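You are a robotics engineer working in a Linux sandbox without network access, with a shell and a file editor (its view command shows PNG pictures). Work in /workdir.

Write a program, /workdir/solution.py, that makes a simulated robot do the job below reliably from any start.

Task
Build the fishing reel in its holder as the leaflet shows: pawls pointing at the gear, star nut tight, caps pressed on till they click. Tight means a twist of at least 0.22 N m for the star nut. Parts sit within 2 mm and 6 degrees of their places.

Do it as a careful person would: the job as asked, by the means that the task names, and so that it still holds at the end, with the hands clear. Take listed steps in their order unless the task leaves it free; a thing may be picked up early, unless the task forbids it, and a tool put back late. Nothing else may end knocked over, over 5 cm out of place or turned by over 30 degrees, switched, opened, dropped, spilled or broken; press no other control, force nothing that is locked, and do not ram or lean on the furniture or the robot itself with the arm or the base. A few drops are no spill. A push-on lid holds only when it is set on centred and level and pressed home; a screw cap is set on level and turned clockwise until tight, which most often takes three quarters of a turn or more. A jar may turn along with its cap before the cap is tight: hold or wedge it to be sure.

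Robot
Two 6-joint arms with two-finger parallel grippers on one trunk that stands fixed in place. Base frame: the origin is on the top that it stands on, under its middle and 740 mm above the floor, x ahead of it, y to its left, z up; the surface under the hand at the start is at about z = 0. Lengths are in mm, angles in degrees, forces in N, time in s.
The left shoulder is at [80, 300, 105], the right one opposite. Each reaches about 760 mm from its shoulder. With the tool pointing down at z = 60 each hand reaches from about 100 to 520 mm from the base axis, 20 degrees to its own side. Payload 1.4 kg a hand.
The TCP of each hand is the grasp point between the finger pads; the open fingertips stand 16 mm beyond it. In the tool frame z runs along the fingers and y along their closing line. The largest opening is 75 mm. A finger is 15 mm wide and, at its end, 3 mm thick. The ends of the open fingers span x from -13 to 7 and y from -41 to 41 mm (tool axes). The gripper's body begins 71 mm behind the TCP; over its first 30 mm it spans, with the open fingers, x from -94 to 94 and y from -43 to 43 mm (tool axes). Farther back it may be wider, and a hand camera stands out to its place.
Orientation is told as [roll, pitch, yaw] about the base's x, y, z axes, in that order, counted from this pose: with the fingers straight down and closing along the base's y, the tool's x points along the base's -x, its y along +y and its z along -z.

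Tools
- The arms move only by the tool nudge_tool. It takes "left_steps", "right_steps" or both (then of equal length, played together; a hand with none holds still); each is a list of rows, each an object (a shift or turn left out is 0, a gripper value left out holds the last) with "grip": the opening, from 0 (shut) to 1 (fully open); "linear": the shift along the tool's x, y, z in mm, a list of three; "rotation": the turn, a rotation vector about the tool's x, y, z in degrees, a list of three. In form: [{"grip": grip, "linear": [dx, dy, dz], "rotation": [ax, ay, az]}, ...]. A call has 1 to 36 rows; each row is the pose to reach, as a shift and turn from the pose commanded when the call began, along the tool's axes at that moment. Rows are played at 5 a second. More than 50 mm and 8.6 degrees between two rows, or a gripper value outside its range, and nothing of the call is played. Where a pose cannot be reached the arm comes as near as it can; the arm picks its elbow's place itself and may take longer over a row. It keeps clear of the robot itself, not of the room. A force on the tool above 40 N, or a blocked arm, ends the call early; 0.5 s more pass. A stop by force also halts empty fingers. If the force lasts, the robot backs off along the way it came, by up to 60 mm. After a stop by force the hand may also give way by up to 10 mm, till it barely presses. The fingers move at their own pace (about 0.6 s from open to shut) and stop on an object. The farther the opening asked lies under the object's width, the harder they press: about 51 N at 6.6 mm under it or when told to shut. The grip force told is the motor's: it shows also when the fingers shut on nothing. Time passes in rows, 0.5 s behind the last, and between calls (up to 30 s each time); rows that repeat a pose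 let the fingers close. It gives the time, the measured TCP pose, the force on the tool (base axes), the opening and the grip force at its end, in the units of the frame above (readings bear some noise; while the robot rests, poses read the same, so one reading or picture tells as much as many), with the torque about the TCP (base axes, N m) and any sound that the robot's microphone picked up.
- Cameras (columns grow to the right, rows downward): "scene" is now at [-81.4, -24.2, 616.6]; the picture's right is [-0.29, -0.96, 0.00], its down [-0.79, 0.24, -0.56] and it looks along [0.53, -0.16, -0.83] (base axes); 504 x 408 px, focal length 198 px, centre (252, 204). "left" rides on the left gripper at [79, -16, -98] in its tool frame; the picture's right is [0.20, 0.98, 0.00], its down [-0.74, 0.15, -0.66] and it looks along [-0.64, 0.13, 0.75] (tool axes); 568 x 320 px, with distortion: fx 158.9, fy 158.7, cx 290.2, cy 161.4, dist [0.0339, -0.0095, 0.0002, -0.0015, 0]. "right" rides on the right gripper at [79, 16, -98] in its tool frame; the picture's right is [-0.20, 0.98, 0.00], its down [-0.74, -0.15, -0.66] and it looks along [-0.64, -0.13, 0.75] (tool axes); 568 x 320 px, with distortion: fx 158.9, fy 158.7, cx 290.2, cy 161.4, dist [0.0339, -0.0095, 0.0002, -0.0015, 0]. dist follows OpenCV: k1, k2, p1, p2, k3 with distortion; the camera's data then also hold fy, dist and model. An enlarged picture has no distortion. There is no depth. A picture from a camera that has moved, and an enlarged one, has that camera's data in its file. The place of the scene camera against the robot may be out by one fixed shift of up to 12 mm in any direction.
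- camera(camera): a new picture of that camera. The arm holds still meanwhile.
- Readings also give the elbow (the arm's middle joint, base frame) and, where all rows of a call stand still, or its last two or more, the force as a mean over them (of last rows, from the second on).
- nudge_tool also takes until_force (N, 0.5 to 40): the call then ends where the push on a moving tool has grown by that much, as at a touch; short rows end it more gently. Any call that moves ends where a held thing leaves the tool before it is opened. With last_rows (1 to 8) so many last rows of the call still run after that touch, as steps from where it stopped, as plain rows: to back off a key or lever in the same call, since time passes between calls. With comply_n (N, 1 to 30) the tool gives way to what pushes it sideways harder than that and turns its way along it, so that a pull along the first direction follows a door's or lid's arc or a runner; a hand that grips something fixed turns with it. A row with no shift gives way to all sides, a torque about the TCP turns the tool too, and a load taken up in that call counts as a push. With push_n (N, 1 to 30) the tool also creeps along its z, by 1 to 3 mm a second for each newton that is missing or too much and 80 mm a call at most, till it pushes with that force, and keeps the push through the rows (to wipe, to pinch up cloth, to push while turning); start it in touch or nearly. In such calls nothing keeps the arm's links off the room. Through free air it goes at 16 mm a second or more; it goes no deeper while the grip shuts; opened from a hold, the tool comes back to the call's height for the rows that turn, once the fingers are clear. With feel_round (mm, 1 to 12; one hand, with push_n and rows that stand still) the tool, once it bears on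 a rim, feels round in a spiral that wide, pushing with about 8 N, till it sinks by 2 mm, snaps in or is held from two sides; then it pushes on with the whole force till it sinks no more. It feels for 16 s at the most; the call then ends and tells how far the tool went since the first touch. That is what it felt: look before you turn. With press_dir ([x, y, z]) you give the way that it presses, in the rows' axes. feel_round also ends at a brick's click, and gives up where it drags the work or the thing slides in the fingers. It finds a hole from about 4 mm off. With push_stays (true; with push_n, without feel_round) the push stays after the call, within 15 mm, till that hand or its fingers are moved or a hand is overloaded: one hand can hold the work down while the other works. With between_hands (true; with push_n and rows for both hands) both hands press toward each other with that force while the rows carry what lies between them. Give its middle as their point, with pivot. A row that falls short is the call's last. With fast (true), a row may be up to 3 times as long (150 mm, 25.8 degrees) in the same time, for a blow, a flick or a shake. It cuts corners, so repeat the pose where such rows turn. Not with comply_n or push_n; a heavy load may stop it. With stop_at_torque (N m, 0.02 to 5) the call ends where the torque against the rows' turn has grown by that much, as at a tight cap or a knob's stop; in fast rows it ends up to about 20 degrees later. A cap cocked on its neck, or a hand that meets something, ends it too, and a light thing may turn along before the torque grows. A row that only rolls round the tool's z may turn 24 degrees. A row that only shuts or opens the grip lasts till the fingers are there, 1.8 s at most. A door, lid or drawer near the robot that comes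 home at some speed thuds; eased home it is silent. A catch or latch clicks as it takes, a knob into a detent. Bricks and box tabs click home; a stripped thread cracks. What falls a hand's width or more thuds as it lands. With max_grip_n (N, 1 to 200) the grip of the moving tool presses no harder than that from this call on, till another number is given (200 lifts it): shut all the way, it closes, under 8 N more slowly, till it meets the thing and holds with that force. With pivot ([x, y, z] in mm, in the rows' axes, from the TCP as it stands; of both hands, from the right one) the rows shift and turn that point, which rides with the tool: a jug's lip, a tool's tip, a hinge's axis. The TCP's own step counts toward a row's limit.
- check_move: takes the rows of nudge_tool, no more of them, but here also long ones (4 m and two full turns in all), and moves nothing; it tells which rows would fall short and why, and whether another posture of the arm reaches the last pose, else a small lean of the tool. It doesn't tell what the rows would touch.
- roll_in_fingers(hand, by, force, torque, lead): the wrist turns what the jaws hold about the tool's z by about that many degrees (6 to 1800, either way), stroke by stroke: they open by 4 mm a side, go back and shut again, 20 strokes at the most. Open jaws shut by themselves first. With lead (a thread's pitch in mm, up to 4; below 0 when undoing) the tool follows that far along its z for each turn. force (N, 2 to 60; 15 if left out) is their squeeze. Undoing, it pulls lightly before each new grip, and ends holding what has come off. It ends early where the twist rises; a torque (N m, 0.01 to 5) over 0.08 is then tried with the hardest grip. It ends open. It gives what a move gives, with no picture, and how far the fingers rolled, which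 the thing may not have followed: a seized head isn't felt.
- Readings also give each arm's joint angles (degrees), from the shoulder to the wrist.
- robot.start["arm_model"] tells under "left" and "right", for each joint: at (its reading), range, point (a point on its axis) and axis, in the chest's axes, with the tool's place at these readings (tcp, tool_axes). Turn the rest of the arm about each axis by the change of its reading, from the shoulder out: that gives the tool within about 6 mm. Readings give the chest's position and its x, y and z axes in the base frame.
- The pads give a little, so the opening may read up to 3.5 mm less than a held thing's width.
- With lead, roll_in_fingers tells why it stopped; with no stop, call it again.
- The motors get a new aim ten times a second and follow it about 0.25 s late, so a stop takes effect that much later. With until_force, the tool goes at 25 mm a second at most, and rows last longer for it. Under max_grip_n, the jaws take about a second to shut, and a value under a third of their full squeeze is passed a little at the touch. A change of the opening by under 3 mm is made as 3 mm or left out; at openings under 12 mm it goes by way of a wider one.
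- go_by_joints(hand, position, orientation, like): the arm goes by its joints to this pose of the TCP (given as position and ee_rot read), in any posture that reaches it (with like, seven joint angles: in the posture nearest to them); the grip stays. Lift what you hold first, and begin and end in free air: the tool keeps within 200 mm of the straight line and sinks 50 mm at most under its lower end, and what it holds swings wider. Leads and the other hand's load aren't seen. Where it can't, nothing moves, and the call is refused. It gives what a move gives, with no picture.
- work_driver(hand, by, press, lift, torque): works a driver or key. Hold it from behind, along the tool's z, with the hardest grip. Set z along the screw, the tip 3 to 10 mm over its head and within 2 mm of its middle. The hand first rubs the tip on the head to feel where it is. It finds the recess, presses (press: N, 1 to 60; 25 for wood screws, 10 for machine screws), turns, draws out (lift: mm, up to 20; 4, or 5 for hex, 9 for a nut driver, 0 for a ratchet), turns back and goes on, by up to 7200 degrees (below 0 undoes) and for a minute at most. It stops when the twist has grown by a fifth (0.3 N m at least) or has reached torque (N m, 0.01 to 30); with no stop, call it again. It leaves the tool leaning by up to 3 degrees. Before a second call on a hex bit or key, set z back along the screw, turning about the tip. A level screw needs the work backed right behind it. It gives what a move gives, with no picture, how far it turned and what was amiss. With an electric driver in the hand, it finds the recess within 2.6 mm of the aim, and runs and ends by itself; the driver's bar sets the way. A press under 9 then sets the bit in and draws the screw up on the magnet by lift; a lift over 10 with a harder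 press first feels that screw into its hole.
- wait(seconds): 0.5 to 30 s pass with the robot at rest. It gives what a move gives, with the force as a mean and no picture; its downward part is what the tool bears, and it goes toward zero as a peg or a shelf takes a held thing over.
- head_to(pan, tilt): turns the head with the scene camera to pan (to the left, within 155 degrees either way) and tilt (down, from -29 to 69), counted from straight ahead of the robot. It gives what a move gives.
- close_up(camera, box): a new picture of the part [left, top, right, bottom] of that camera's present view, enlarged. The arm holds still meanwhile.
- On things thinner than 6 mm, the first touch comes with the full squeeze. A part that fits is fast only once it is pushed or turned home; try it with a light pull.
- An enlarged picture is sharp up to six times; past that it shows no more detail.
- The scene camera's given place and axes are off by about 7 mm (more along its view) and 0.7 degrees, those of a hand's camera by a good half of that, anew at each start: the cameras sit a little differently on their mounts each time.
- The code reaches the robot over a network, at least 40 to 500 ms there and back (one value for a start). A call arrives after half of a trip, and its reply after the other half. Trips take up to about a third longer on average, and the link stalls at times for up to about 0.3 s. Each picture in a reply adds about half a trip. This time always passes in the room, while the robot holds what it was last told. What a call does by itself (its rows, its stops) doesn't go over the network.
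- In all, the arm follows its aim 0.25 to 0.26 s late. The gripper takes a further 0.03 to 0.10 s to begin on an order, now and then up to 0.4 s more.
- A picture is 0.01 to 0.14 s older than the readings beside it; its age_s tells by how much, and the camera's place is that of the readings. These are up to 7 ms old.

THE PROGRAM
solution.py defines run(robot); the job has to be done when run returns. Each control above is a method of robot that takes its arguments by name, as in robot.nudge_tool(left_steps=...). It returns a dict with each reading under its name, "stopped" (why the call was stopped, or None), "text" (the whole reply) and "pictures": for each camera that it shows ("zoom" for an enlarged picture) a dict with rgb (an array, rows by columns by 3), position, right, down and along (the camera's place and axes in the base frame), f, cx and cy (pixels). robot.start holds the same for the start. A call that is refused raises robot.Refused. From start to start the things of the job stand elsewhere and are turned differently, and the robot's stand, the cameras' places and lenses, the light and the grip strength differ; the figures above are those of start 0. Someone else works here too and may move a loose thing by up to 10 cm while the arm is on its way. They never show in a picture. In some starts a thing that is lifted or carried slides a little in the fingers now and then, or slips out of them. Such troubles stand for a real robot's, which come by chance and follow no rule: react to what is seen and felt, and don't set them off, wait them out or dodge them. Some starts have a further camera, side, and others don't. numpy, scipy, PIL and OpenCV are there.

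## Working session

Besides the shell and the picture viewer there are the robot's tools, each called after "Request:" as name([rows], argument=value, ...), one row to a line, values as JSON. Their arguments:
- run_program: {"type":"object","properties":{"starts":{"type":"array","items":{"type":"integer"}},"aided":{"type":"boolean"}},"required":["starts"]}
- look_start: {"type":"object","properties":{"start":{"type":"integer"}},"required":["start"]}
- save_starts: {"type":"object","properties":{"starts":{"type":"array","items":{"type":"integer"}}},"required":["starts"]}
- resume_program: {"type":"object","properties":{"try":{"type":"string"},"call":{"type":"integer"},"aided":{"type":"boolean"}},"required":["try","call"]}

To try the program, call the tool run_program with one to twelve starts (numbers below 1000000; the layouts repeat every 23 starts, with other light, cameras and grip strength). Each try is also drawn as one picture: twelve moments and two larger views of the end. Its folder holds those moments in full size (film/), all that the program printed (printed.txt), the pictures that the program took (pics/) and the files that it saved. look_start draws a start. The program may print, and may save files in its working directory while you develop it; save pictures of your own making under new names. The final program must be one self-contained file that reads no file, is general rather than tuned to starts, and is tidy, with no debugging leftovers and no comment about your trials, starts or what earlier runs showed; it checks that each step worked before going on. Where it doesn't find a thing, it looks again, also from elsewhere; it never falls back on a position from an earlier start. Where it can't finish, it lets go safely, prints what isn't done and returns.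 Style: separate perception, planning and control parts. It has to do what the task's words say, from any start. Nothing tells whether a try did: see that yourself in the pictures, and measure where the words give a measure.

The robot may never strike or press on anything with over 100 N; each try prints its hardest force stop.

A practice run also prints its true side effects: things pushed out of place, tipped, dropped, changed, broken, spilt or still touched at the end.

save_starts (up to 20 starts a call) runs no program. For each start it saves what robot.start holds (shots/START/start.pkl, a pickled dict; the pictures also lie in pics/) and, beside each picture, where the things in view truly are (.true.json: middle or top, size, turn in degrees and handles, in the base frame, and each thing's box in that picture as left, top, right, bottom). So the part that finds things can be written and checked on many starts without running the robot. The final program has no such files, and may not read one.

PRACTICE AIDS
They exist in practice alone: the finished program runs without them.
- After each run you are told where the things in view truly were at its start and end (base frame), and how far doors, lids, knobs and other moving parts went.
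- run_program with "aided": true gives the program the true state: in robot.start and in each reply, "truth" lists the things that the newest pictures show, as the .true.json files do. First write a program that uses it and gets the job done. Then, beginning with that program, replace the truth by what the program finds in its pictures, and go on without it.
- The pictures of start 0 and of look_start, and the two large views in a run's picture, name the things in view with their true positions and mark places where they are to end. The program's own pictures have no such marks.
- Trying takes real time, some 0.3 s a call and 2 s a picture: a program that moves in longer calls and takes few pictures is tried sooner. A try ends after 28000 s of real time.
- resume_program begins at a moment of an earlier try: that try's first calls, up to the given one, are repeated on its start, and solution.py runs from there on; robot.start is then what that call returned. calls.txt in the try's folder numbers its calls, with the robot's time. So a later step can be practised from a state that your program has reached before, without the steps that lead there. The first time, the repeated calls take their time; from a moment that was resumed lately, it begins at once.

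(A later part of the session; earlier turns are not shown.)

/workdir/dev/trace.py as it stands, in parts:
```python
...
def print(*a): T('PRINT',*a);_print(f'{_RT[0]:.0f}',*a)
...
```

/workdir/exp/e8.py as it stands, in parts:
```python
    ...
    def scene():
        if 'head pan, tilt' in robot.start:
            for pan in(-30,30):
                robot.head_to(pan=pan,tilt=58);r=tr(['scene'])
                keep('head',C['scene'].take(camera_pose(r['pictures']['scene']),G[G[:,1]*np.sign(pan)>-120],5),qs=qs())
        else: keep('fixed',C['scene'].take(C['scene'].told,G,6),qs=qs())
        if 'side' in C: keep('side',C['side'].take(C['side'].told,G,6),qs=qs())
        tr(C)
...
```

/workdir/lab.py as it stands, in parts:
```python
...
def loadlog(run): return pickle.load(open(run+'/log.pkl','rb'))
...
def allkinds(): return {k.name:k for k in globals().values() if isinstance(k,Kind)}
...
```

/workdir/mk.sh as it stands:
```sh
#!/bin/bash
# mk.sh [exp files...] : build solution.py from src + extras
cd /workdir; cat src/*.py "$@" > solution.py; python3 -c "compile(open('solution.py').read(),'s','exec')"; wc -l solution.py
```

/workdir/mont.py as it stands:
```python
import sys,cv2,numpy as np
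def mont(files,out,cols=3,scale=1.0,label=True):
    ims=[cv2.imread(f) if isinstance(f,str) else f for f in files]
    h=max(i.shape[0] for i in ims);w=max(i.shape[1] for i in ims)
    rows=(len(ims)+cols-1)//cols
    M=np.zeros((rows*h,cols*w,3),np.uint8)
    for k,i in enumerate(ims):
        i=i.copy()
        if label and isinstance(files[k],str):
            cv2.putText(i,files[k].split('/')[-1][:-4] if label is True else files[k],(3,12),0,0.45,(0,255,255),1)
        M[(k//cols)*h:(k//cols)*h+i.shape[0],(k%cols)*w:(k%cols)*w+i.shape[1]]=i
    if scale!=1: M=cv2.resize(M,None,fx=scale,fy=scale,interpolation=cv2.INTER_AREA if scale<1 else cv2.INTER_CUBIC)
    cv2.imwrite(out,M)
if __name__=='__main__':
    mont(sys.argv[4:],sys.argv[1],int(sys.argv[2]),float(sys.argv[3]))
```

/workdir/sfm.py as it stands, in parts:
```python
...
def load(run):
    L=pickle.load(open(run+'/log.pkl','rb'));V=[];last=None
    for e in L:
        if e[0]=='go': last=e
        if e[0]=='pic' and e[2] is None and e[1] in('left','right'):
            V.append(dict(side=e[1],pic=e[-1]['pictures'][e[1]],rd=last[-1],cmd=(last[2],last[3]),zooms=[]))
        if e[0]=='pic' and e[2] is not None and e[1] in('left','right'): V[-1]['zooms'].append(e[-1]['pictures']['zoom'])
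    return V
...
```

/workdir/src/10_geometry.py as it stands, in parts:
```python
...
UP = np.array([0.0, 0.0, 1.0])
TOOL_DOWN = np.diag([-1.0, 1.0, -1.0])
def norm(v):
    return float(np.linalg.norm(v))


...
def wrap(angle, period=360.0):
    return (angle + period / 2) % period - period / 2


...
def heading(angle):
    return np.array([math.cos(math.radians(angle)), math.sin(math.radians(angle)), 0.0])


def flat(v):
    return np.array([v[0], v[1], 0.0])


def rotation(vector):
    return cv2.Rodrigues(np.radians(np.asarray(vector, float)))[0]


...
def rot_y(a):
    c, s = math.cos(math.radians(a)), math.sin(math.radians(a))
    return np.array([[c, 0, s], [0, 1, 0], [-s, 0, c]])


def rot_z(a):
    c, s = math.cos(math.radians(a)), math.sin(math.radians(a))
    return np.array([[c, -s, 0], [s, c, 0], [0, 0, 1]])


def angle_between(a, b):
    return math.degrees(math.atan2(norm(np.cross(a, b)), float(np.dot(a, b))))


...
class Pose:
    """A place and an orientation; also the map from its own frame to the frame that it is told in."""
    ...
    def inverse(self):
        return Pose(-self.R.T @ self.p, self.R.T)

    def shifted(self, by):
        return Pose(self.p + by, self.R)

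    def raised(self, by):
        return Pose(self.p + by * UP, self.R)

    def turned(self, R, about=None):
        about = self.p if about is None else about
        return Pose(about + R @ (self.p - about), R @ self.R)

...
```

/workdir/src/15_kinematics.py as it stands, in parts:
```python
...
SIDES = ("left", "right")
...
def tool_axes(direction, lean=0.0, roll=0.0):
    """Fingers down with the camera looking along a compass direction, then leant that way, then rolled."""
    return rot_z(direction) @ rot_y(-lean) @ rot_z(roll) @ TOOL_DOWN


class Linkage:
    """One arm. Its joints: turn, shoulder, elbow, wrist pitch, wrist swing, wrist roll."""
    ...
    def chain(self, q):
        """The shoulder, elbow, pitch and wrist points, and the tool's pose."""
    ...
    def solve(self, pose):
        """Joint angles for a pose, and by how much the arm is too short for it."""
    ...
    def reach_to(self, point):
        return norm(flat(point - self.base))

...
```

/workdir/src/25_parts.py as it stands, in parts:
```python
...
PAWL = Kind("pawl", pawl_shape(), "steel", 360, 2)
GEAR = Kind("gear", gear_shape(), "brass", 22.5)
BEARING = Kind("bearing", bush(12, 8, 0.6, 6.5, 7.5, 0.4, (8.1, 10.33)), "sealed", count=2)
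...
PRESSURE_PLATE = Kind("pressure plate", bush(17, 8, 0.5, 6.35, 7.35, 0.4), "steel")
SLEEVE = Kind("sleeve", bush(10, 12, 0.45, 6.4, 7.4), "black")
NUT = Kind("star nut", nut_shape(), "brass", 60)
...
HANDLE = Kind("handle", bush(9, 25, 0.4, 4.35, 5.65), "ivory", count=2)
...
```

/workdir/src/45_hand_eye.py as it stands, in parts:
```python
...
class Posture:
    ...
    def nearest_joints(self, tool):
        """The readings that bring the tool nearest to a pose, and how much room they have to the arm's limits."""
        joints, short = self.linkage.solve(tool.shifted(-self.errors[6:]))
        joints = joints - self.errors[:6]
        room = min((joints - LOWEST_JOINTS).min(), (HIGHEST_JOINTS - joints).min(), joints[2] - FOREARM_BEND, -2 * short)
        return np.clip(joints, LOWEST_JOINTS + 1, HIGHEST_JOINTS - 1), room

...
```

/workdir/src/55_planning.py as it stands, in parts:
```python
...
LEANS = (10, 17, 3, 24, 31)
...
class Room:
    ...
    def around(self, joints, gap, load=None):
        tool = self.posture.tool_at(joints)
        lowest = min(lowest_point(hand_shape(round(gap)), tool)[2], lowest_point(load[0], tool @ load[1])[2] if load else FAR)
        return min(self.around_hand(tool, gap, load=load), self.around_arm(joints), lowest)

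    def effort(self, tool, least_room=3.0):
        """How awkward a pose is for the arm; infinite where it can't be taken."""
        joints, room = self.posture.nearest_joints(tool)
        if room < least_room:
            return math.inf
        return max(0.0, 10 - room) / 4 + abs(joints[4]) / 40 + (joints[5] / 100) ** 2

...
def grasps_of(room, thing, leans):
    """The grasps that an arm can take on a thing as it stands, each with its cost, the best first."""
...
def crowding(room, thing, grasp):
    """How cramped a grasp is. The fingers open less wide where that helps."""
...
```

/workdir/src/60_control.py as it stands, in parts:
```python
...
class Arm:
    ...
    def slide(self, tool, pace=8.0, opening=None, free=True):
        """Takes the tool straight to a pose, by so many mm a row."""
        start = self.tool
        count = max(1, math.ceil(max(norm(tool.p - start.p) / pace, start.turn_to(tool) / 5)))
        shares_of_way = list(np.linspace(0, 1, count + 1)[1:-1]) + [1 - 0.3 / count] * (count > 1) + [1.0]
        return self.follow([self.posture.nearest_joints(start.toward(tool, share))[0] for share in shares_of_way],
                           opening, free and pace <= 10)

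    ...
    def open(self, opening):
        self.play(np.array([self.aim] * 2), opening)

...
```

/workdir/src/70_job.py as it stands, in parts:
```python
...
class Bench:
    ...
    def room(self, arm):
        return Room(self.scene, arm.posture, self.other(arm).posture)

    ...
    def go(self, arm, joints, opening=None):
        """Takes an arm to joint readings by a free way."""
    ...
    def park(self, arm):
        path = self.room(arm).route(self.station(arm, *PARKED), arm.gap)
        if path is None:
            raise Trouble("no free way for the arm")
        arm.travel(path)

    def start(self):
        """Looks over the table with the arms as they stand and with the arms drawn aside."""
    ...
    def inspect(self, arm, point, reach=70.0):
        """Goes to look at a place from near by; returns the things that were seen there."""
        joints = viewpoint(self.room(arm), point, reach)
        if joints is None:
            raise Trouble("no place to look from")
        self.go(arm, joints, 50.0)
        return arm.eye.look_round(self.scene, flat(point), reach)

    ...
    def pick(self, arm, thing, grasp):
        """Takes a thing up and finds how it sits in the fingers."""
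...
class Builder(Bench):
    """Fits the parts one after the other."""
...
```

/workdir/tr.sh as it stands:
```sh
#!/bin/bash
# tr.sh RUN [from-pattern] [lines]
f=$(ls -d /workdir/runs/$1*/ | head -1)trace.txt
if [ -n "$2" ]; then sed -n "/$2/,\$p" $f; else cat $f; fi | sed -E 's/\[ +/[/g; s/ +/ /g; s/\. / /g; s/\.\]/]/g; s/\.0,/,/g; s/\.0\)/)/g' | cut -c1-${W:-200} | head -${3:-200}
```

```bash
cd /workdir && ./tr.sh 016 "held #7"
```

```text
 65.1 held #7 back plate 0.62 gap 11.00 d [0 -0.2 -0.5] [0 -0 0.1]
 65.1 travel right [[170, 49, 135], [285, -184, 134], [285, -184, 105]]
 65.1 TRUTH reel back plate (292, -180, 97) -90.00 tilt 1
 70.6 held #8 back plate 0.64 gap 11.00 d [0 0 -0] [-0 0 -0]
 70.6 follow #9 holder ok 0.78 306 tool [4 0.4 5.9] [0.8 -0.7 -0.4] thing [-0.6 0.9] 0.00
 70.6 TRUTH reel back plate (289, -182, 82) -90.00 tilt 1
 73.1 slide [-3 0.3 -11.6] miss [-1 -0.7 -2.5] 0.60 F [-0.6 0.1 -2.4] load z 34.48
 73.1 held #10 back plate 0.63 gap 11.00 d [0 -0 -0] [0 0 0]
 73.1 follow #11 holder ok 0.78 336 tool [0.6 -1.5 0 ] [0.1 -0 -0.2] thing [-0 0] 0.20
 73.1 TRUTH reel back plate (288, -180, 79) -90.00
 75.2 slide [0.2 2.2 -2 ] miss [-0.8 -0 -0.6] 0.10 F [1.6 0.8 -1.1] load z 31.88
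 75.2 held #12 back plate 0.63 gap 11.00 d [-0 0 -0] [0 -0 -0]
 75.2 follow #13 holder ok 0.79 356 tool [-0.2 -0.1 -0.3] [0 0.1 -0 ] thing [0 0] 0.00
 77.3 slide [1 0.1 0.4] miss [-0.7 -0.4 -0.3] 0.30 F [-0.6 -0.7 -2.6] load z 31.69
 77.3 TRUTH reel back plate (289, -179, 79) -90.00
 78.5 slide [0.7 0.3 0.3] miss [0.4 0.1 -0.2] 0.10 F [0.2 0.5 -2.1] load z 31.79
 78.5 TRUTH reel back plate (289, -180, 70) -90.00
 80.2 slide [-0.3 -0.1 -8.8] miss [-0.3 0.2 -0.7] 0.10 F [0.1 0.2 -0.7] load z 22.26
 80.2 TRUTH reel back plate (289, -180, 67) -90.00
 81.4 slide [0.3 -0.2 -4.3] miss [-0.4 -0.1 0.8] 0.30 F [-0.4 1.1 3.4] load z 18.80
 82.5 slide [0.4 0.1 -3.3] miss [-0.4 -0.2 3.3] 0.20 F [-1.1 -0.1 3.4] load z 18.78
 87.0 slide [0 0 56.9] miss [0.7 -0.2 1.7] 0.30 F [-1.7 -1.3 -0.4]
 87.0 ==== FIT 1 pawl call 67 cpu 18
 87.0 travel right [[285, -184, 170], [616, -479, 169]]
 91.8 round #14 [] err [-1.2 0.6 -0.4 1 2 1.3 -0.4 -4.2 0.9]
 91.8 travel right [[269, -367, 174], [573, -213, 199]]
 98.7 round #15 [] err [-1.2 0.6 -0.4 1 2 1.3 -0.4 -4.2 0.9]
 98.7 travel right [[100, -441, 145]]
 104.5 follow #16 spindle cap FAIL 0.00 0 tool [0 0 0] [0 0 0] thing [0 0] 0.00
 104.5 follow #17 sleeve ok 0.74 113 tool [3.7 2.3 2.8] [0.3 -1 0.1] thing [-1.8 -1.1] -0.00
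 104.5 round #18 ['sleeve 0.56 [273.7 -360.9]'] err [-1 0.4 -0.8 1.5 3.1 1.4 0.4 -4.2 1.7]
 104.5 travel right [[-21, -395, 144]]
 108.7 round #19 [] err [-1 0.4 -0.8 1.5 3.1 1.4 0.4 -4.2 1.7]
 108.7 travel right [[153, -20, 145]]
 116.8 follow #20 gear FAIL 0.00 0 tool [0 0 0] [0 0 0] thing [0 0] 0.00
 116.8 round #21 ['pawl 0.59 [221.3 173.7]', 'pawl 0.53 [231.5 223 ]'] err [-1 0.4 -0.8 1.5 3.1 1.4 0.4 -4.2 1.7]
 116.8 travel right [[210, 140, 79]]
 120.4 follow #22 pawl ok 0.72 64 tool [0.4 8.6 -7.8] [0.8 -0.1 0.1] thing [0 -1.4] 2.30
 120.4 follow #23 pawl ok 0.75 39 tool [-0.2 0.4 -1 ] [-0.1 -0.2 0.7] thing [0.6 0.5] -4.10
 120.4 round #24 ['pawl 0.59 [221.4 172.3]', 'pawl 0.53 [232.1 223.6]'] err [-0.8 1.6 -0.8 -0.5 3.2 0.9 -0.3 -3.1 1.1]
 120.4 PICK right pawl [221.4 172.3 0 ] r 499 way -65 lean 10 spare 6.00
 120.4 travel right [[219, 172, 35]]
 124.7 follow #25 pawl ok 0.53 115 tool [1.1 4.9 2.3] [1 -0.5 -0.2] thing [-0.2 -2 ] 0.50
 126.7 slide [-1.3 -7.6 -6.1] miss [0.4 2.3 -0.7] 0.50 F [0.3 2.1 0.1]
 127.8 slide [-0.4 -2.2 -5.3] miss [-0.3 0.8 1.7] 0.10 F [0.4 3 0.3]
 127.8 follow #26 pawl ok 0.64 118 tool [-1.1 0.3 0.2] [-0.6 -0.4 -0.2] thing [0.1 -0.3] 2.80
 129.4 slide [1.5 -1.4 -1.9] miss [0 0.5 -0.7] 0.20 F [1 2.8 0 ]
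 131.0 slide [-0.1 -0.5 -8.3] miss [0.5 -0.5 1.7] 0.40 F [-0.2 0.7 -0.1]
 132.7 slide [-0.4 0.5 -8.2] miss [1.2 1.4 6.5] 0.80 F [-0.2 3.2 2.3]
 132.7 felt 3.78
 133.8 TRUTH check pawl (224, 156, 5) 8.00 tilt 2
 135.4 closed 13.80 59.90
 135.4 TRUTH check pawl (224, 156, 17) 8.00 tilt 2
 136.9 slide [0 0 12] miss [0 0.4 0.3] 0.20 F [0.4 -3.3 -0.9] load z 12.32
 136.9 held #27 pawl 0.57 gap 13.80 d [2.5 -0.1 0.7] [0.2 1.4 1.2]
 136.9 travel right [[232, 202, 98], [131, -91, 99], [265, -222, 100], [285, -214, 99], [285, -214, 66]]
 136.9 TRUTH check pawl (253, -231, 87) 90.00 tilt 1
 146.1 TRUTH reel back plate (288, -179, 67) -90.00
 146.1 TRUTH check pawl (280, -221, 56) 90.00 tilt 1
 148.1 held #28 pawl 0.60 gap 13.80 d [-0.1 -0 0.1] [-0.1 0.2 -0.3]
 148.1 follow #29 holder ok 0.65 421 tool [-6.4 -9.6 2.9] [-1.2 0.8 -0.3] thing [0 0] -0.10
 148.1 follow #30 back plate ok 0.61 547 tool [-0 -0 -0.3] [0.1 -0.1 -0.1] thing [-0.5 0.8] -0.20
 148.1 follow #31 back plate ok 0.62 1106 tool [-0 0 -0.2] [0.1 -0.1 0 ] thing [-0.1 -0.1] -0.20
 148.1 TRUTH check pawl (284, -212, 46) 90.00 tilt 2
 150.7 slide [4.6 10 -9.7] miss [-0.9 -0.2 -0.4] 0.40 F [0.1 0 -0.2] load z 41.36
 150.7 held #32 pawl 0.56 gap 13.80 d [-0.1 -0 0.1] [-0.1 0 -0.4]
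 150.7 follow #33 holder ok 0.70 448 tool [0.7 -1 0.3] [-0.1 -0 -0.1] thing [-0 0.1] 0.10
 150.7 follow #34 back plate ok 0.60 615 tool [0 0 -0.2] [0 0 -0] thing [-0.1 0.6] 0.20
 150.7 follow #35 back plate ok 0.63 1004 tool [0 0.1 -0.2] [0.1 -0 0 ] thing [0.1 -0.1] -0.10
 150.7 TRUTH check pawl (283, -211, 41) 90.00 tilt 2
 152.9 slide [0.2 1.4 -3.9] miss [-0.9 -0.3 -0.4] 0.40 F [-0.5 -0.2 1.1] load z 36.78
 152.9 held #36 pawl 0.60 gap 13.80 d [-0 -0 0.1] [-0 0.1 -0.1]
 152.9 follow #37 holder ok 0.69 444 tool [0.1 -0 0.4] [0 -0 -0] thing [0 0] 0.00
 152.9 follow #38 back plate ok 0.61 621 tool [0 0.1 -0.2] [0 0 0] thing [-0.1 0.2] 0.10
 152.9 follow #39 back plate ok 0.62 987 tool [0 0.1 -0.2] [0 -0 0] thing [0.1 -0.1] -0.10
 152.9 TRUTH check pawl (285, -211, 43) 89.00 tilt 2
 155.1 slide [0.8 0.1 -0 ] miss [0.5 -0.1 1.8] 0.40 F [2.2 0.1 -0.5] load z 38.48
 155.1 TRUTH check pawl (284, -210, 41) 89.00 tilt 2
 156.3 slide [-0.4 0.1 -1.8] miss [-0.5 -0.4 -0.5] 0.30 F [-1.9 -0.9 -0.6] load z 36.22
 157.5 slide [0.6 0.4 0.5] miss [0 0.2 0.1] 0.30 F [-1.5 -0.6 -0.6] load z 36.78
 157.5 TRUTH check pawl (284, -211, 33) 89.00 tilt 2
 159.4 slide [-0.1 -0.3 -9.1] miss [-0.1 0 0.1] 0.20 F [0.4 -0.2 1.1] load z 27.77
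 159.4 TRUTH check pawl (284, -210, 31) 89.00 tilt 2
 160.6 slide [0.1 -0.1 -4.3] miss [0.4 -0.2 3 ] 0.20 F [0 -0.7 4.3] load z 26.47
 160.6 TRUTH check pawl (285, -210, 31) 89.00 tilt 2
 162.2 slide [-0.4 0.1 -5.5] miss [0.3 0 5.4] 0.10 F [-0.5 -0.5 6.4] load z 26.37
 163.1 TRUTH check pawl (284, -210, 29) 89.00
 165.4 slide [0 0 11.1] miss [0.8 0.2 1.2] 0.20 F [-0.4 0.6 -1 ]
 165.4 ==== FIT 2 pawl call 113 cpu 23
 165.4 travel right [[285, -213, 70], [22, -516, 205], [20, -525, 205]]
 175.4 travel left [[197, 222, 79]]
 180.4 follow #40 pawl ok 0.62 46 tool [-0.3 9 7.5] [1.8 -1.5 1.6] thing [0.5 -0.5] -1.90
 180.4 round #41 ['pawl 0.53 [232.6 223.1]'] err [0.5 -1.6 -0.7 1.6 2.3 -0.9 -0.8 0.9 1 ]
 180.4 PICK left pawl [232.6 223.1 0 ] r 188 way 46 lean 17 spare 6.00
 180.4 travel left [[229, 221, 36]]
 183.2 follow #42 pawl ok 0.49 130 tool [-1.1 1.7 -1.5] [-1.3 0.3 0.6] thing [0.8 -1.8] 1.20
 184.8 slide [3 -3.8 2.1] miss [-2.5 1.4 -1.9] 0.80 F [-0.9 1.8 -1.2]
 185.9 slide [2.4 -1.4 -4.2] miss [-0.5 -0.1 0.6] 0.30 F [0.4 -0.2 0.5]
 185.9 follow #43 pawl ok 0.52 130 tool [-0.1 0 -1.1] [-1.2 -0.2 0.8] thing [0.1 0 ] -0.20
 187.9 slide [0.6 0.1 -8.5] miss [-0.6 -0 0.1] 0.10 F [0.2 -0.4 2.3]
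 189.5 slide [0.6 -0 -6.6] miss [-0.5 -0.1 6.4] 0.10 F [-1.9 -0.7 8.4]
 189.5 felt 3.85
 190.4 TRUTH check pawl (234, 205, 5) 20.00
 192.0 closed 13.80 60.60
 192.0 TRUTH check pawl (234, 205, 16) 20.00
 193.6 slide [0 0 12] miss [0.2 0.1 -0.4] 0.20 F [-0.3 0.4 -1.6] load z 11.62
 193.6 held #44 pawl 0.59 gap 13.80 d [0.3 -0.3 0.9] [-0.2 2.7 0.1]
 193.6 travel left [[285, -140, 67]]
 193.6 TRUTH reel back plate (286, -184, 72) -90.00 tilt 5
 193.6 TRUTH check pawl (279, -163, 49) -92.00 tilt 4
 199.4 TRUTH check pawl (283, -212, 31) 89.00 tilt 5
 199.4 held #45 pawl 0.63 gap 14.00 d [-0.1 -0.1 0.1] [0.3 0.1 0.6]
 199.4 follow #46 holder ok 0.35 365 tool [-14 -17.3 5.6] [-2.3 -2.1 -1.1] thing [0 0] -0.20
 199.4 follow #47 back plate FAIL 0.15 741 tool [0 0 0] [0 0 0] thing [0 0] 0.00
 199.4 follow #48 back plate FAIL 0.10 828 tool [0 0 0] [0 0 0] thing [0 0] 0.00
 199.4 TRUTH reel back plate (288, -180, 67) -90.00
 199.4 TRUTH check pawl (280, -156, 39) -93.00 tilt 1
 199.4 TRUTH check pawl (283, -211, 29) 89.00
 202.3 slide [-0.9 6.3 -21.5] miss [4.6 1.3 11.6] 1.40 F [-0.7 3.3 3.1] load z 53.29
 202.3 TRUTH check pawl (280, -156, 40) -93.00 tilt 1
 202.3 held #49 pawl 0.62 gap 13.80 d [-0.1 -0 0.1] [0.2 0.4 0.1]
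 202.3 follow #50 holder ok 0.37 463 tool [-1.1 0.2 -0.7] [0.1 0 -0 ] thing [0 -0] 0.00
 202.3 follow #51 back plate FAIL 0.15 678 tool [0 0 0] [0 0 0] thing [0 0] 0.00
 202.3 follow #52 back plate FAIL 0.13 893 tool [0 0 0] [0 0 0] thing [0 0] 0.00
 202.3 TRUTH check pawl (280, -157, 40) -93.00
 205.1 slide [-3.2 -1.5 -15.3] miss [2.2 -0.1 15.2] 1.30 F [1.5 -1.4 4.8] load z 52.35
 205.1 TRUTH check pawl (280, -158, 31) -93.00
 205.1 held #53 pawl 0.58 gap 13.80 d [-0 0 0] [0.1 0.4 0.1]
 205.1 TRUTH check pawl (280, -158, 29) -93.00
 205.1 follow #54 holder FAIL 0.25 494 tool [0 0 0] [0 0 0] thing [0 0] 0.00
 205.1 follow #55 back plate FAIL 0.14 669 tool [0 0 0] [0 0 0] thing [0 0] 0.00
 205.1 follow #56 back plate FAIL 0.11 903 tool [0 0 0] [0 0 0] thing [0 0] 0.00
 205.1 PRINT again: the back plate doesn't show
 205.1 PRINT not done: the back plate doesn't show
 205.1 END cpu 25.17
```

```bash
cd /workdir && cat > exp/e9.py <<'E'
def _exp(robot):
    b=Builder(robot);b.start();rng=np.random.default_rng(1);log=[]
    for arm in b.arms:
        c=[t for t in b.scene.things if t.kind in(PAWL,GEAR,BEARING,PRESSURE_PLATE,SLEEVE,HANDLE,NUT) and t.merit>.5]
        for t in sorted(c,key=lambda t:abs(arm.linkage.reach_to(t.pose.p)-330)-60*(t.kind is PAWL)):
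            try:
                b.inspect(arm,t.middle,70.);room=b.room(arm)
                g=[g for c,g in grasps_of(room,t,LEANS)[:30] if crowding(room,t,g)<1]
                if g: b.pick(arm,t,g[0]);break
            except Trouble as e: print(e)
        if not arm.load: continue
        n=0;arm.slide(arm.tool.raised(40));arm.posture.errors[:]=0
        while n<45:
            d=arm.linkage.sign*rng.uniform(-95,15);p=flat(arm.linkage.base)+rng.uniform(180,540)*heading(d)+rng.uniform(70,170)*UP
            tool=Pose(p,tool_axes(d+rng.uniform(-90,90),rng.uniform(0,40)));room=b.room(arm)
            q=arm.posture.nearest_joints(tool)[0]
            if room.effort(tool)==math.inf or room.around(q,30)<45: continue
            try: b.go(arm,q)
            except Trouble as e: continue
            n+=1
            for k in range(2):
                r=robot.camera(camera=arm.side) if n==1 and k==0 else None
                tr=[x for x in arm.reply.get('truth',[]) if x['centre'][2]>40 and max(x['size'])<50]
                log.append(dict(side=arm.side,read=arm.posture.read,aim=arm.aim,truth=tr,part=(arm.grasp.part.p,arm.grasp.part.R),kind=arm.load.kind.name,gap=arm.gap))
                if k==0: arm.slide(arm.tool.shifted(rng.normal(size=3)*6).turned(rotation(rng.normal(size=3)*2)))
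            pickle.dump(log,open('log.pkl','wb'))
        b.park(arm)
_run=_exp
E
./mk.sh dev/trace.py exp/e9.py
```

```text
2286 solution.py
```

Request:
run_program(starts=[3,24,28], aided=true)

```text
start 3: the program ran to its end; ended at 603 s after 249 calls; force stops 0; side effects: reel bearing is still touched; reel handle is still touched; picture: runs/017_start3/film.png
truly, at the start (base frame, mm): reel back plate middle [176.0, 53.0, 49.0], turned -92.0 degrees; ratchet gear middle [328.0, 98.0, 5.0], turned -95.0 degrees; ball bearing middle [356.0, 169.0, 4.0], turned -161.0 degrees; line spool middle [439.0, -222.0, 29.0], turned -80.0 degrees; ball bearing middle [374.0, 302.0, 4.0], turned -15.0 degrees; cork washer middle [382.0, -405.0, 17.0], turned -121.0 degrees; pressure plate middle [478.0, -509.0, 4.0], turned -122.0 degrees; spacer sleeve middle [275.0, -358.0, 6.0], turned -170.0 degrees; reel handle middle [454.0, -384.0, 13.0], turned -107.0 degrees; line guard middle [467.0, 76.0, 21.0], turned 85.0 degrees; spindle cap middle [288.0, -510.0, 7.0], turned -159.0 degrees; handle cap middle [416.0, 67.0, 7.0], turned -66.0 degrees; handle cap middle [490.0, 25.0, 7.0], turned -158.0 degrees; washer rest middle [382.0, -405.0, 8.0], turned -121.0 degrees; leaflet middle [621.0, -146.0, 133.0], turned -89.0 degrees; sea line box middle [650.0, 250.0, 55.0], turned -82.0 degrees
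truly, at the end (base frame, mm): reel back plate middle [176.0, 53.0, 49.0], turned -92.0 degrees; ratchet gear middle [328.0, 98.0, 5.0], turned -95.0 degrees; ball bearing middle [2.0, 540.0, 200.0], turned -42.0 degrees; line spool middle [439.0, -222.0, 29.0], turned -80.0 degrees; ball bearing middle [374.0, 302.0, 4.0], turned -15.0 degrees; reel handle middle [34.0, -523.0, 183.0], turned 154.0 degrees; line guard middle [467.0, 76.0, 21.0], turned 85.0 degrees; star nut middle [222.0, -601.0, 6.0], turned 140.0 degrees; washer rest middle [382.0, -405.0, 8.0], turned -121.0 degrees

start 24: the program ran to its end; ended at 595 s after 279 calls; force stops 0; side effects: reel pawl is still touched; reel gear is still touched; picture: runs/017_start24/film.png
truly, at the start (base frame, mm): reel back plate middle [142.0, -58.0, 49.0], turned -1.0 degrees; check pawl middle [152.0, 119.0, 5.0], turned 76.0 degrees; check pawl middle [417.0, -47.0, 5.0], turned 173.0 degrees; ratchet gear middle [297.0, 140.0, 5.0], turned 104.0 degrees; ball bearing middle [359.0, 70.0, 4.0], turned 59.0 degrees; line spool middle [160.0, -623.0, 29.0], turned -78.0 degrees; ball bearing middle [393.0, -137.0, 4.0], turned -74.0 degrees; cork washer middle [449.0, -244.0, 17.0], turned -52.0 degrees; pressure plate middle [453.0, -369.0, 4.0], turned 41.0 degrees; spacer sleeve middle [366.0, -270.0, 6.0], turned 124.0 degrees; reel handle middle [422.0, -609.0, 13.0], turned 94.0 degrees; reel handle middle [354.0, -446.0, 13.0], turned 14.0 degrees; line guard middle [432.0, 88.0, 21.0], turned -158.0 degrees; spindle cap middle [373.0, -528.0, 7.0], turned 153.0 degrees; handle cap middle [348.0, 0.0, 7.0], turned -53.0 degrees; washer rest middle [449.0, -244.0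, 8.0], turned -52.0 degrees
truly, at the end (base frame, mm): reel back plate middle [142.0, -58.0, 49.0], turned -1.0 degrees; check pawl middle [17.0, -521.0, 191.0], turned -97.0 degrees; ratchet gear middle [20.0, 530.0, 194.0], turned -114.0 degrees; ball bearing middle [359.0, 70.0, 4.0], turned 59.0 degrees; line spool middle [160.0, -623.0, 29.0], turned -78.0 degrees; cork washer middle [449.0, -244.0, 17.0], turned -52.0 degrees; pressure plate middle [453.0, -369.0, 4.0], turned 41.0 degrees; spacer sleeve middle [366.0, -270.0, 6.0], turned 124.0 degrees; reel handle middle [354.0, -446.0, 13.0], turned 14.0 degrees; line guard middle [432.0, 88.0, 21.0], turned -158.0 degrees; star nut middle [189.0, -403.0, 6.0], turned -122.0 degrees

start 28: the program ran to its end; ended at 600 s after 300 calls; force stops 0; side effects: reel pawl is still touched; reel pawl is still touched; picture: runs/017_start28/film.png
truly, at the start (base frame, mm): reel back plate middle [184.0, -128.0, 49.0], turned 112.0 degrees; check pawl middle [149.0, 18.0, 5.0], turned -58.0 degrees; check pawl middle [102.0, -35.0, 5.0], turned 116.0 degrees; ratchet gear middle [225.0, 61.0, 5.0], turned 73.0 degrees; ball bearing middle [393.0, -77.0, 4.0], turned 85.0 degrees; line spool middle [509.0, -408.0, 29.0], turned -160.0 degrees; ball bearing middle [296.0, 107.0, 4.0], turned 98.0 degrees; cork washer middle [593.0, -258.0, 17.0], turned -43.0 degrees; pressure plate middle [647.0, -598.0, 4.0], turned 75.0 degrees; spacer sleeve middle [624.0, -210.0, 6.0], turned -47.0 degrees; reel handle middle [506.0, -570.0, 13.0], turned -18.0 degrees; reel handle middle [363.0, -469.0, 13.0], turned -25.0 degrees; line guard middle [50.0, 52.0, 21.0], turned -46.0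 degrees; star nut middle [636.0, -343.0, 6.0], turned -173.0 degrees; handle cap middle [357.0, -43.0, 7.0], turned 5.0 degrees; handle cap middle [448.0, -46.0, 7.0], turned -42.0 degrees
truly, at the end (base frame, mm): reel back plate middle [184.0, -128.0, 49.0], turned 112.0 degrees; check pawl middle [6.0, -528.0, 194.0], turned 100.0 degrees; check pawl middle [8.0, 528.0, 196.0], turned -58.0 degrees; ratchet gear middle [225.0, 61.0, 5.0], turned 73.0 degrees; ball bearing middle [393.0, -77.0, 4.0], turned 85.0 degrees; line spool middle [509.0, -408.0, 29.0], turned -160.0 degrees; ball bearing middle [296.0, 107.0, 4.0], turned 98.0 degrees; cork washer middle [593.0, -258.0, 17.0], turned -43.0 degrees; spacer sleeve middle [624.0, -210.0, 6.0], turned -47.0 degrees; line guard middle [50.0, 52.0, 21.0], turned -46.0 degrees; star nut middle [636.0, -343.0, 6.0], turned -173.0 degrees; handle cap middle [357.0, -43.0, 7.0], turned 5.0 degrees; handle cap middle [448.0, -46.0, 7.0], turned -42.0 degrees; sea line box middle [353.0, 355.0, 55.0], turned -37.0 degrees
```

```bash
cd /workdir && cat > t31.py <<'E'
from lab import *
from scipy.optimize import least_squares
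D={}
for s in (3,24,28):
    L=loadlog(f'runs/017_start{s}')
    for side in SIDES:
        E=[e for e in L if e['side']==side and len(e['truth'])>=1]
        K=allkinds()
        E=[dict(e,t=[t for t in e['truth'] if norm(np.array(t['centre'])-Linkage(side).tool(e['read']).p)<60]) for e in E];E=[e for e in E if e['t']]
        if E: D[s,side]=E
pickle.dump(D,open('v/err.pkl','wb'))
for (s,side),E in D.items():
    lk=Linkage(side);k=allkinds()[E[0]['kind']];part=Pose(*E[0]['part']);c=part((3.9 if k is PAWL else 0,0,k.shape.height/2))
    Q=np.array([e['read'] for e in E]);Y=np.array([e['t'][0]['centre'] for e in E])
    raw=Y-np.array([lk.tool(q)(c) for q in Q])
    def res(x): return (Y-np.array([lk.tool(q+x[:6])(c+x[9:12])+x[6:9] for q in Q]))
    r=least_squares(lambda x:np.r_[res(x).ravel(),x/np.r_[[2]*6,[2]*3,[1.]*3]],np.zeros(12))
    print(s,side,k.name,len(E),'raw mean',raw.mean(0),'sd',raw.std(0),'max',np.abs(raw).max(0),'\n   fit',r.x,'sd',res(r.x).std(0))
E
python3 t31.py; grep -h -E "PICK|felt|held|closed|PRINT" runs/017*/trace.txt | cut -c1-150
```

```text
3 left bearing 90 raw mean [-3.88 -6.66  4.85] sd [4.33 4.82 2.63] max [18.05 15.08 10.63] 
   fit [ -0.06   0.03   0.08  -3.55  -0.16  -1.3  -14.31   1.88   0.59  -0.24  -0.42  -2.51] sd [0.77 1.07 1.04]
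3 right handle 90 raw mean [-3.73 -3.43 -3.8 ] sd [1.73 4.43 2.8 ] max [ 7.61 13.41  9.85] 
   fit [-0.46  0.07  0.37  1.04  2.5   1.65  5.05 -4.23 -2.14  1.38  0.53 -1.5 ] sd [0.67 0.76 2.35]
24 left gear 90 raw mean [-1.56 -0.9  -1.18] sd [2.04 1.3  1.23] max [6.89 3.37 3.98] 
   fit [ 0.25  0.23 -0.2  -0.19 -1.22 -0.95 -2.26  2.57 -1.63 -1.64 -0.31 -0.13] sd [0.65 0.7  0.82]
24 right pawl 90 raw mean [-1.33 -0.39  1.28] sd [1.67 1.63 1.29] max [4.27 3.92 3.34] 
   fit [ 0.05  0.15 -0.04  0.35 -0.35 -0.57  0.38  1.78 -1.27  0.84 -0.2  -3.92] sd [0.65 0.77 0.99]
28 left pawl 90 raw mean [-5.17 -6.68  4.22] sd [2.77 4.   2.18] max [11.17 12.46  8.69] 
   fit [  0.14   0.05   0.1   -2.77  -0.22  -1.08 -11.87  -0.02   0.11   0.41  -0.32  -3.56] sd [0.8  0.73 1.42]
28 right pawl 90 raw mean [-3.54  4.72  3.21] sd [3.43 3.92 2.08] max [14.62 11.76  7.71] 
   fit [ -0.17   0.1    0.43  -2.84   0.2    0.88 -10.43  -0.61   1.67  -0.04   0.26  -2.34] sd [0.86 0.94 1.27]
  70.3 PICK left gear [295.  139.3   0. ] r 284 way -9 lean 10 spare 6.00
  78.0   felt -2.62
  80.2   closed 35.60 55.80
  81.6   held #9 gear 0.52 gap 35.60 d [-2.  -0.3 -0.6] [-0.1 -0.4  0. ]
 336.5 PICK right pawl [151.4 117.6   0. ] r 427 way -1 lean 10 spare 6.00
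 342.7   felt 4.62
 344.9   closed 13.80 55.50
 346.3   held #17 pawl 0.59 gap 13.80 d [ 1.2 -0.   0.8] [-0.3  2.4 -0. ]
  84.4 PICK left pawl [104.4 -39.    0. ] r 341 way 2 lean 10 spare 6.00
  90.0   felt 3.40
  92.6   closed 13.10 58.00
  94.0   held #10 pawl 0.69 gap 13.10 d [1.8 0.3 0.6] [-0.7  0.9 -3.2]
 336.7 PICK right pawl [150.1  20.7   0. ] r 333 way 32 lean 10 spare 6.00
 343.9   felt 2.16
 346.1   closed 13.10 57.90
 347.5   held #16 pawl 0.62 gap 13.10 d [ 1.4 -0.1  0.6] [-0.5  1.3 -2.1]
  52.5 PICK left bearing [359.6 168.5   0. ] r 327 way 8 lean 10 spare 6.00
  61.3   felt 1.68
  63.8   closed 22.80 60.00
  65.3   held #8 bearing 0.59 gap 22.80 d [0.2 0.  0.7] [-0.1  1.2  0.1]
 321.9 PICK right handle [ 454.  -384.6    0. ] r 402 way 12 lean 10 spare 6.00
 330.7   closed 16.50 60.30
 332.2   held #14 handle 0.67 gap 16.50 d [-0.1 -0.4  0.2] [ 0.5 -0.2  0.5]
```

```bash
cd /workdir && cat > t32.py <<'E'
from lab import *
from scipy.optimize import least_squares
D=pickle.load(open('v/err.pkl','rb'))
def grav(lk,q):
    sh,el,pi,wr,t=lk.chain(q);M=[((sh+el)/2,1.2,1),((el+pi)/2,1.0,2),((pi+wr)/2,.4,3),(wr+30*t.axis,.35,4),(t((-25,0,-85)),.75,5)]
    across=heading(q[0]+90);swing=-rot_z(q[0])@rot_y(q[1]+q[2]+q[3])[:,0]
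    ax=[UP,across,across,across,swing,t.axis];pt=[lk.base,sh,el,pi,wr,wr]
    return np.array([sum(np.cross(p-pt[j],-9.81*m*UP)@ax[j]/1000 for p,m,k in M if k>=j) for j in range(6)])
for mode in ('const','grav','lash','both'):
  print(mode)
  for (s,side),E in D.items():
    lk=Linkage(side);k=allkinds()[E[0]['kind']];part=Pose(*E[0]['part']);c=part((3.9 if k is PAWL else 0,0,k.shape.height/2))
    Q=np.array([e['read'] for e in E]);Y=np.array([e['t'][0]['centre'] for e in E]);G=np.array([grav(lk,q) for q in Q]);A=np.array([e['aim']-e['read'] for e in E])
    q0=lk.solve(Pose((397,296*lk.sign,128),TOOL_DOWN))[0];G0=grav(lk,q0)
    tilt=np.array([e['t'][0]['tilt'] for e in E]);yaw=np.array([e['t'][0]['yaw'] for e in E])
    def err(x,G,A): return x[:6]+(mode in('grav','both'))*x[12:18]*(G-G0)+(mode in('lash','both'))*x[18:24]*np.tanh(G/.1)-(mode in('lash','both'))*x[18:24]*np.tanh(G0/.1)
    def res(x):
        P=[lk.tool(q+d) for q,d in zip(Q,err(x,G,A))];R=rotation(x[24:27])@part.R
        ax=np.array([p.R@R[:,2] for p in P]);hx=np.array([p.R@R[:,0] for p in P])
        return np.c_[Y-np.array([p(c+x[9:12])+x[6:9] for p in P]),tilt-np.degrees(np.arccos(ax[:,2])),wrap(wrap(yaw-np.degrees(np.arctan2(hx[:,1],hx[:,0])))-x[27])*(k is PAWL)]
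    x0=np.zeros(28);x0[27]=res(x0)[:,4].mean()
    r=least_squares(lambda x:np.r_[res(x).ravel()/.5,x/np.r_[[2]*6,[10]*3,[1.]*3,[.3,.3,.3,1,1,1],[1]*6,[2]*3,100]],x0);x=r.x
    print(s,side[0],'j',x[:6],'sh',x[6:9],'at start',lk.tool(q0+x[:6]).p+x[6:9]-lk.tool(q0).p,'sd',res(x).std(0))
    if mode!='const': print('      c',x[9:12],'g',x[12:18],'l',x[18:24])
E
python3 t32.py | sed -E 's/ +/ /g'
```

```text
const
3 l j [-0.08 0.01 0.08 -3.61 -0.07 -1.33] sh [-14.6 1.89 0.05] at start [ 0.3 0. -2.61] sd [0.76 1.08 1.03 0.42 0. ]
3 r j [-0.42 0.07 0.23 1.17 2.42 1.69] sh [ 5.07 -4.23 -2.96] at start [-0.67 1.62 -3. ] sd [0.66 0.78 2.35 0.58 0. ]
24 l j [ 0.23 0.2 -0.25 -0.16 -1.17 -0.95] sh [-2.36 2.62 -2.28] at start [-0.67 -0.18 -2.53] sd [0.64 0.71 0.82 0.45 0. ]
24 r j [ 0.08 0.14 -0.18 0.47 -0.48 -0.99] sh [ 0.29 1.92 -2.79] at start [-0.92 0.24 -2.52] sd [0.63 0.76 0.99 0.45 0.43]
28 l j [ 0.23 0.22 0. -2.59 -0.44 -0.81] sh [-11.6 -0.05 -0.13] at start [-0.64 -0.68 -3.14] sd [0.8 0.71 1.47 6.36 1.39]
28 r j [-0.08 0.07 0.51 -2.96 -0.04 0.48] sh [-10.64 -0.53 1.52] at start [-0.11 -0.68 -2.81] sd [0.86 0.93 1.29 0.44 0.68]
grav
3 l j [-0.1 -0.32 0.51 -3.98 -0.02 -1.32] sh [-14.39 1.68 1.34] at start [ 0.32 -0.13 -1.25] sd [0.76 1.08 0.97 0.35 0. ]
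 c [-0.09 -0.42 -0.99] g [ 0. 0.05 -0.16 0.4 1.05 -0.21] l [ 0. -0. -0. -0. -0. -0.]
3 r j [-0.4 0.11 0.05 1.2 2.39 1.77] sh [ 4.97 -4.4 -2.08] at start [-0.16 1.5 -1.62] sd [0.64 0.79 2.32 0.57 0. ]
 c [ 1.53 0.56 -0.64] g [ 0. -0.01 0.15 0.15 0.1 -0.02] l [-0. 0. -0. 0. -0. 0.]
24 l j [ 0.25 -0.18 0.05 -0.49 -1.19 -0.94] sh [-2.26 2.48 -2.53] at start [-0.49 -0.24 -2.01] sd [0.61 0.72 0.76 0.4 0. ]
 c [-1.57 -0.31 0.4 ] g [-0. 0.06 0.08 0.13 0.04 -0.23] l [-0. -0. -0. 0. -0. -0.]
24 r j [ 0.08 -0.08 -0.03 0.24 -0.48 -1. ] sh [ 0.31 1.96 -1.76] at start [-0.62 0.28 -1.03] sd [0.62 0.77 0.99 0.43 0.42]
 c [ 0.89 0.14 -3.17] g [-0. 0.03 0.09 0.17 0.65 0.01] l [-0. 0. -0. 0. -0. -0.]
28 l j [ 0.22 0.69 -0.14 -2.63 -0.37 -0.87] sh [-11.59 -0.12 7.94] at start [ 0.26 -0.66 2.75] sd [0.86 0.73 1.46 6.3 1.38]
 c [ 1.09 -0.53 2.54] g [ 0. -0.07 -0.82 1.88 3.72 -0.13] l [-0. 0. 0. 0. -0. 0.]
28 r j [-0.09 -0.15 0.87 -3.27 -0.03 0.39] sh [-10.46 -0.41 1.72] at start [-0.04 -0.63 -2.84] sd [0.86 0.93 1.24 0.43 0.67]
 c [-0. 0.7 -2.22] g [ 0. 0.03 -0.16 0.22 0.26 -0.05] l [ 0. 0. -0. -0. -0. -0.]
lash
3 l j [-0.08 0.01 0.07 -3.6 -0.07 -1.33] sh [-14.6 1.89 0.05] at start [ 0.29 -0. -2.58] sd [0.76 1.08 1.03 0.42 0. ]
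 c [-0.37 -0.42 -2.79] g [ 0. 0. 0. 0. 0. -0.] l [-0. 0. -0. 0. 0.01 -1.59]
3 r j [-0.41 0.07 0.26 0.98 2.4 1.73] sh [ 5.08 -4.27 -2.17] at start [ 0.04 1.61 -2.5 ] sd [0.66 0.77 2.34 0.57 0. ]
 c [ 1.47 0.55 -1.15] g [ 0. 0. -0. 0. -0. -0.] l [ 0. -0. 0. 0.11 0. -0.49]
24 l j [ 0.23 0.2 -0.18 -0.37 -1.19 -0.93] sh [-2.38 2.68 -1.37] at start [-0.06 -0.15 -2.03] sd [0.61 0.7 0.82 0.45 0. ]
 c [-1.56 -0.3 0.23] g [-0. 0. 0. 0. -0. 0.] l [-0. 0. -0. 0.09 0.01 -2.04]
24 r j [ 0.08 0.13 -0.17 0.35 -0.49 -0.94] sh [ 0.27 1.94 -2.17] at start [-0.51 0.23 -2.02] sd [0.63 0.76 0.99 0.44 0.43]
 c [ 0.73 0.18 -4.16] g [ 0. -0. -0. 0. -0. 0.] l [-0. 0. -0. 0.07 0.04 0.06]
28 l j [ 0.24 0.2 0.27 -3.26 -0.45 -0.77] sh [-11.69 -0.09 3.73] at start [ 1.12 -0.67 -0.54] sd [0.87 0.8 1.48 6.33 1.38]
 c [ 0.34 -0.45 -1.5 ] g [-0. -0. 0. -0. 0. 0.] l [-0. 0. 0. 0.33 0.33 -1.78]
28 r j [-0.09 0.08 0.52 -3.01 -0.03 0.49] sh [-10.65 -0.56 1.55] at start [ 0.09 -0.68 -2.84] sd [0.86 0.93 1.28 0.44 0.68]
 c [-0.1 0.63 -2.68] g [ 0. -0. 0. -0. -0. -0.] l [ 0. -0. 0. 0.03 -0.02 -0.2 ]
both
3 l j [-0.1 -0.32 0.49 -3.94 -0.02 -1.32] sh [-14.36 1.67 1.16] at start [ 0.26 -0.16 -1.37] sd [0.75 1.07 0.97 0.35 0. ]
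 c [-0.1 -0.42 -1.12] g [-0. 0.05 -0.16 0.4 1.4 -0.15] l [ 0. 0. -0. -0.01 -0.09 -1.49]
3 r j [-0.39 0.09 0.07 1.11 2.37 1.78] sh [ 4.97 -4.44 -1.62] at start [ 0.13 1.46 -1.25] sd [0.64 0.77 2.32 0.56 0. ]
 c [ 1.62 0.56 -0.22] g [-0. -0.01 0.15 0.13 -1.02 -0.03] l [ 0. -0. 0. 0.05 0.25 -0.32]
24 l j [ 0.25 -0.19 0.11 -0.59 -1.19 -0.93] sh [-2.25 2.51 -2.23] at start [-0.26 -0.22 -1.95] sd [0.59 0.7 0.76 0.4 0. ]
 c [-1.53 -0.31 0.47] g [ 0. 0.06 0.1 0.03 -0.43 -0.21] l [ 0. -0. 0. 0.06 0.11 -2.1 ]
24 r j [ 0.08 -0.09 -0.02 0.18 -0.5 -0.96] sh [ 0.29 1.98 -1.65] at start [-0.41 0.25 -0.94] sd [0.61 0.78 0.99 0.43 0.42]
 c [ 0.92 0.16 -3.05] g [-0. 0.03 0.1 0.11 -0.03 -0. ] l [ 0. 0. 0. 0.05 0.13 -0.02]
28 l j [ 0.11 0.63 0.05 -2.91 -0.06 -0.62] sh [-11.81 -0.38 9.91] at start [ 0.47 -0.5 4.19] sd [0.9 0.77 1.43 6.19 1.34]
 c [ 1.25 -0.78 4.07] g [ 0. -0.06 -0.83 1.92 4.17 -0.09] l [ 0. -0. 0. 0.09 0.1 -0.89]
28 r j [-0.09 -0.15 0.87 -3.35 -0.04 0.41] sh [-10.47 -0.41 1.73] at start [ 0.24 -0.63 -2.94] sd [0.86 0.92 1.24 0.43 0.67]
 c [-0.01 0.71 -2.29] g [ 0. 0.03 -0.16 0.14 0.68 -0.03] l [-0. 0. -0. 0.06 -0.1 -0.29]
```

```bash
cd /workdir && cat > t33.py <<'E'
from lab import *
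from scipy.optimize import least_squares
D=pickle.load(open('v/err.pkl','rb'))
for (s,side),E in D.items():
    lk=Linkage(side);k=allkinds()[E[0]['kind']];part=Pose(*E[0]['part']);c=part((3.9 if k is PAWL else 0,0,k.shape.height/2))
    Q=np.array([e['read'] for e in E]);Y=np.array([e['t'][0]['centre'] for e in E]);tilt=np.array([e['t'][0]['tilt'] for e in E])
    def res(x): return np.array([(lk.tool(q+x[:6]).shifted(x[6:9]).inverse())(y)-c-x[9:12] for q,y in zip(Q,Y)])
    r=least_squares(lambda x:np.r_[res(x).ravel(),x/np.r_[[2]*6,[10]*3,[1.]*3]],np.zeros(12),loss='soft_l1');R=res(r.x)
    T=np.array([angle_between(lk.tool(q+r.x[:6]).R@part.axis,UP) for q in Q])-tilt
    print(s,side,k.name,'gap',[e['gap'] for e in E[::18]])
    for j in (0,2): print('  ','xyz'[j],' '.join(f'{v:.0f}' for v in R[:,j].reshape(-1,3).mean(1)))
    print('   t',' '.join(f'{v:.0f}' for v in T.reshape(-1,3).mean(1)))
E
python3 t33.py | sed 's/-0/0/g'
```

```text
3 left bearing gap [22.8, 22.8, 22.8, 22.8, 22.8]
   x 0 0 -1 0 0 0 -1 0 0 1 1 1 0 0 0 0 0 -1 0 0 1 2 1 -1 0 0 0 0 -1 0
   z 0 0 -1 0 0 -1 0 0 0 2 -1 1 0 0 1 0 0 0 0 0 0 0 1 0 0 -1 0 1 1 -1
   t -1 0 0 0 -1 0 0 0 0 0 0 0 0 0 0 -1 0 0 -1 0 0 0 -1 0 0 0 0 0 0 0
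3 right handle gap [16.5, 16.5, 16.5, 16.5, 16.5]
   x -3 -1 0 -1 -1 -1 -1 1 0 1 1 0 0 0 -1 0 1 0 0 -1 1 1 -1 2 0 0 0 0 1 0
   z -3 -2 -4 0 -1 -1 -1 2 0 2 0 1 0 -1 0 1 3 0 1 0 2 1 -2 3 0 -2 1 -1 2 0
   t 0 -1 0 1 0 0 1 1 1 0 1 1 0 1 1 1 0 0 0 -1 0 1 0 1 0 0 0 0 1 0
24 left gear gap [35.6, 35.6, 35.6, 35.6, 35.6]
   x 0 0 -1 -1 0 0 0 -1 0 0 0 0 0 0 0 0 0 0 1 1 0 -1 0 0 1 1 0 0 0 0
   z 0 0 0 0 0 0 0 -1 0 -1 0 1 0 1 0 1 0 0 1 0 1 0 0 0 0 1 -1 -1 0 0
   t 0 0 0 0 0 0 0 0 0 0 0 0 0 0 0 0 0 -1 0 0 1 1 -1 0 0 0 -1 -1 0 0
24 right pawl gap [13.8, 13.8, 13.8, 13.8, 13.8]
   x 0 -1 -1 0 0 -1 0 0 0 0 0 1 0 0 0 0 0 0 0 0 0 0 0 0 0 0 0 0 0 0
   z 0 1 0 0 0 0 -1 -1 0 -1 1 1 1 -1 1 -1 0 0 0 0 0 0 0 0 0 0 2 0 0 0
   t -3 -3 1 -3 1 2 -1 0 -1 -3 -1 -1 -3 0 -3 1 -3 -3 -2 -3 3 3 -2 1 -2 -3 2 -1 -3 0
28 left pawl gap [13.1, 13.1, 13.1, 13.1, 13.1]
   x 0 -1 0 0 1 2 1 0 0 -1 0 0 0 1 0 -1 0 0 0 -1 0 1 0 0 0 0 0 0 0 -1
   z 0 0 0 -1 1 3 0 -1 0 -1 1 0 0 1 0 -1 0 -1 0 -1 2 1 -2 -1 0 -1 -1 1 -1 -3
   t -1 -1 -1 -1 0 0 0 -1 -1 -1 1 -1 0 0 0 -1 2 12 -2 -4 12 -5 12 13 6 10 -5 12 13 14
28 right pawl gap [13.1, 13.1, 13.1, 13.1, 13.1]
   x 0 0 0 1 0 0 1 0 -1 -1 -1 0 0 -1 0 0 0 0 0 0 0 0 0 0 0 -1 0 0 0 0
   z -1 1 1 0 0 0 1 1 0 -1 2 2 -1 0 0 0 0 1 -1 1 -1 1 1 0 0 0 0 -1 0 0
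   t 0 -1 -1 -2 0 -1 -1 -1 -1 -1 -2 -2 -1 -1 1 0 -2 0 -1 -1 -1 -2 0 -1 -2 -2 -1 -2 -2 -2
```

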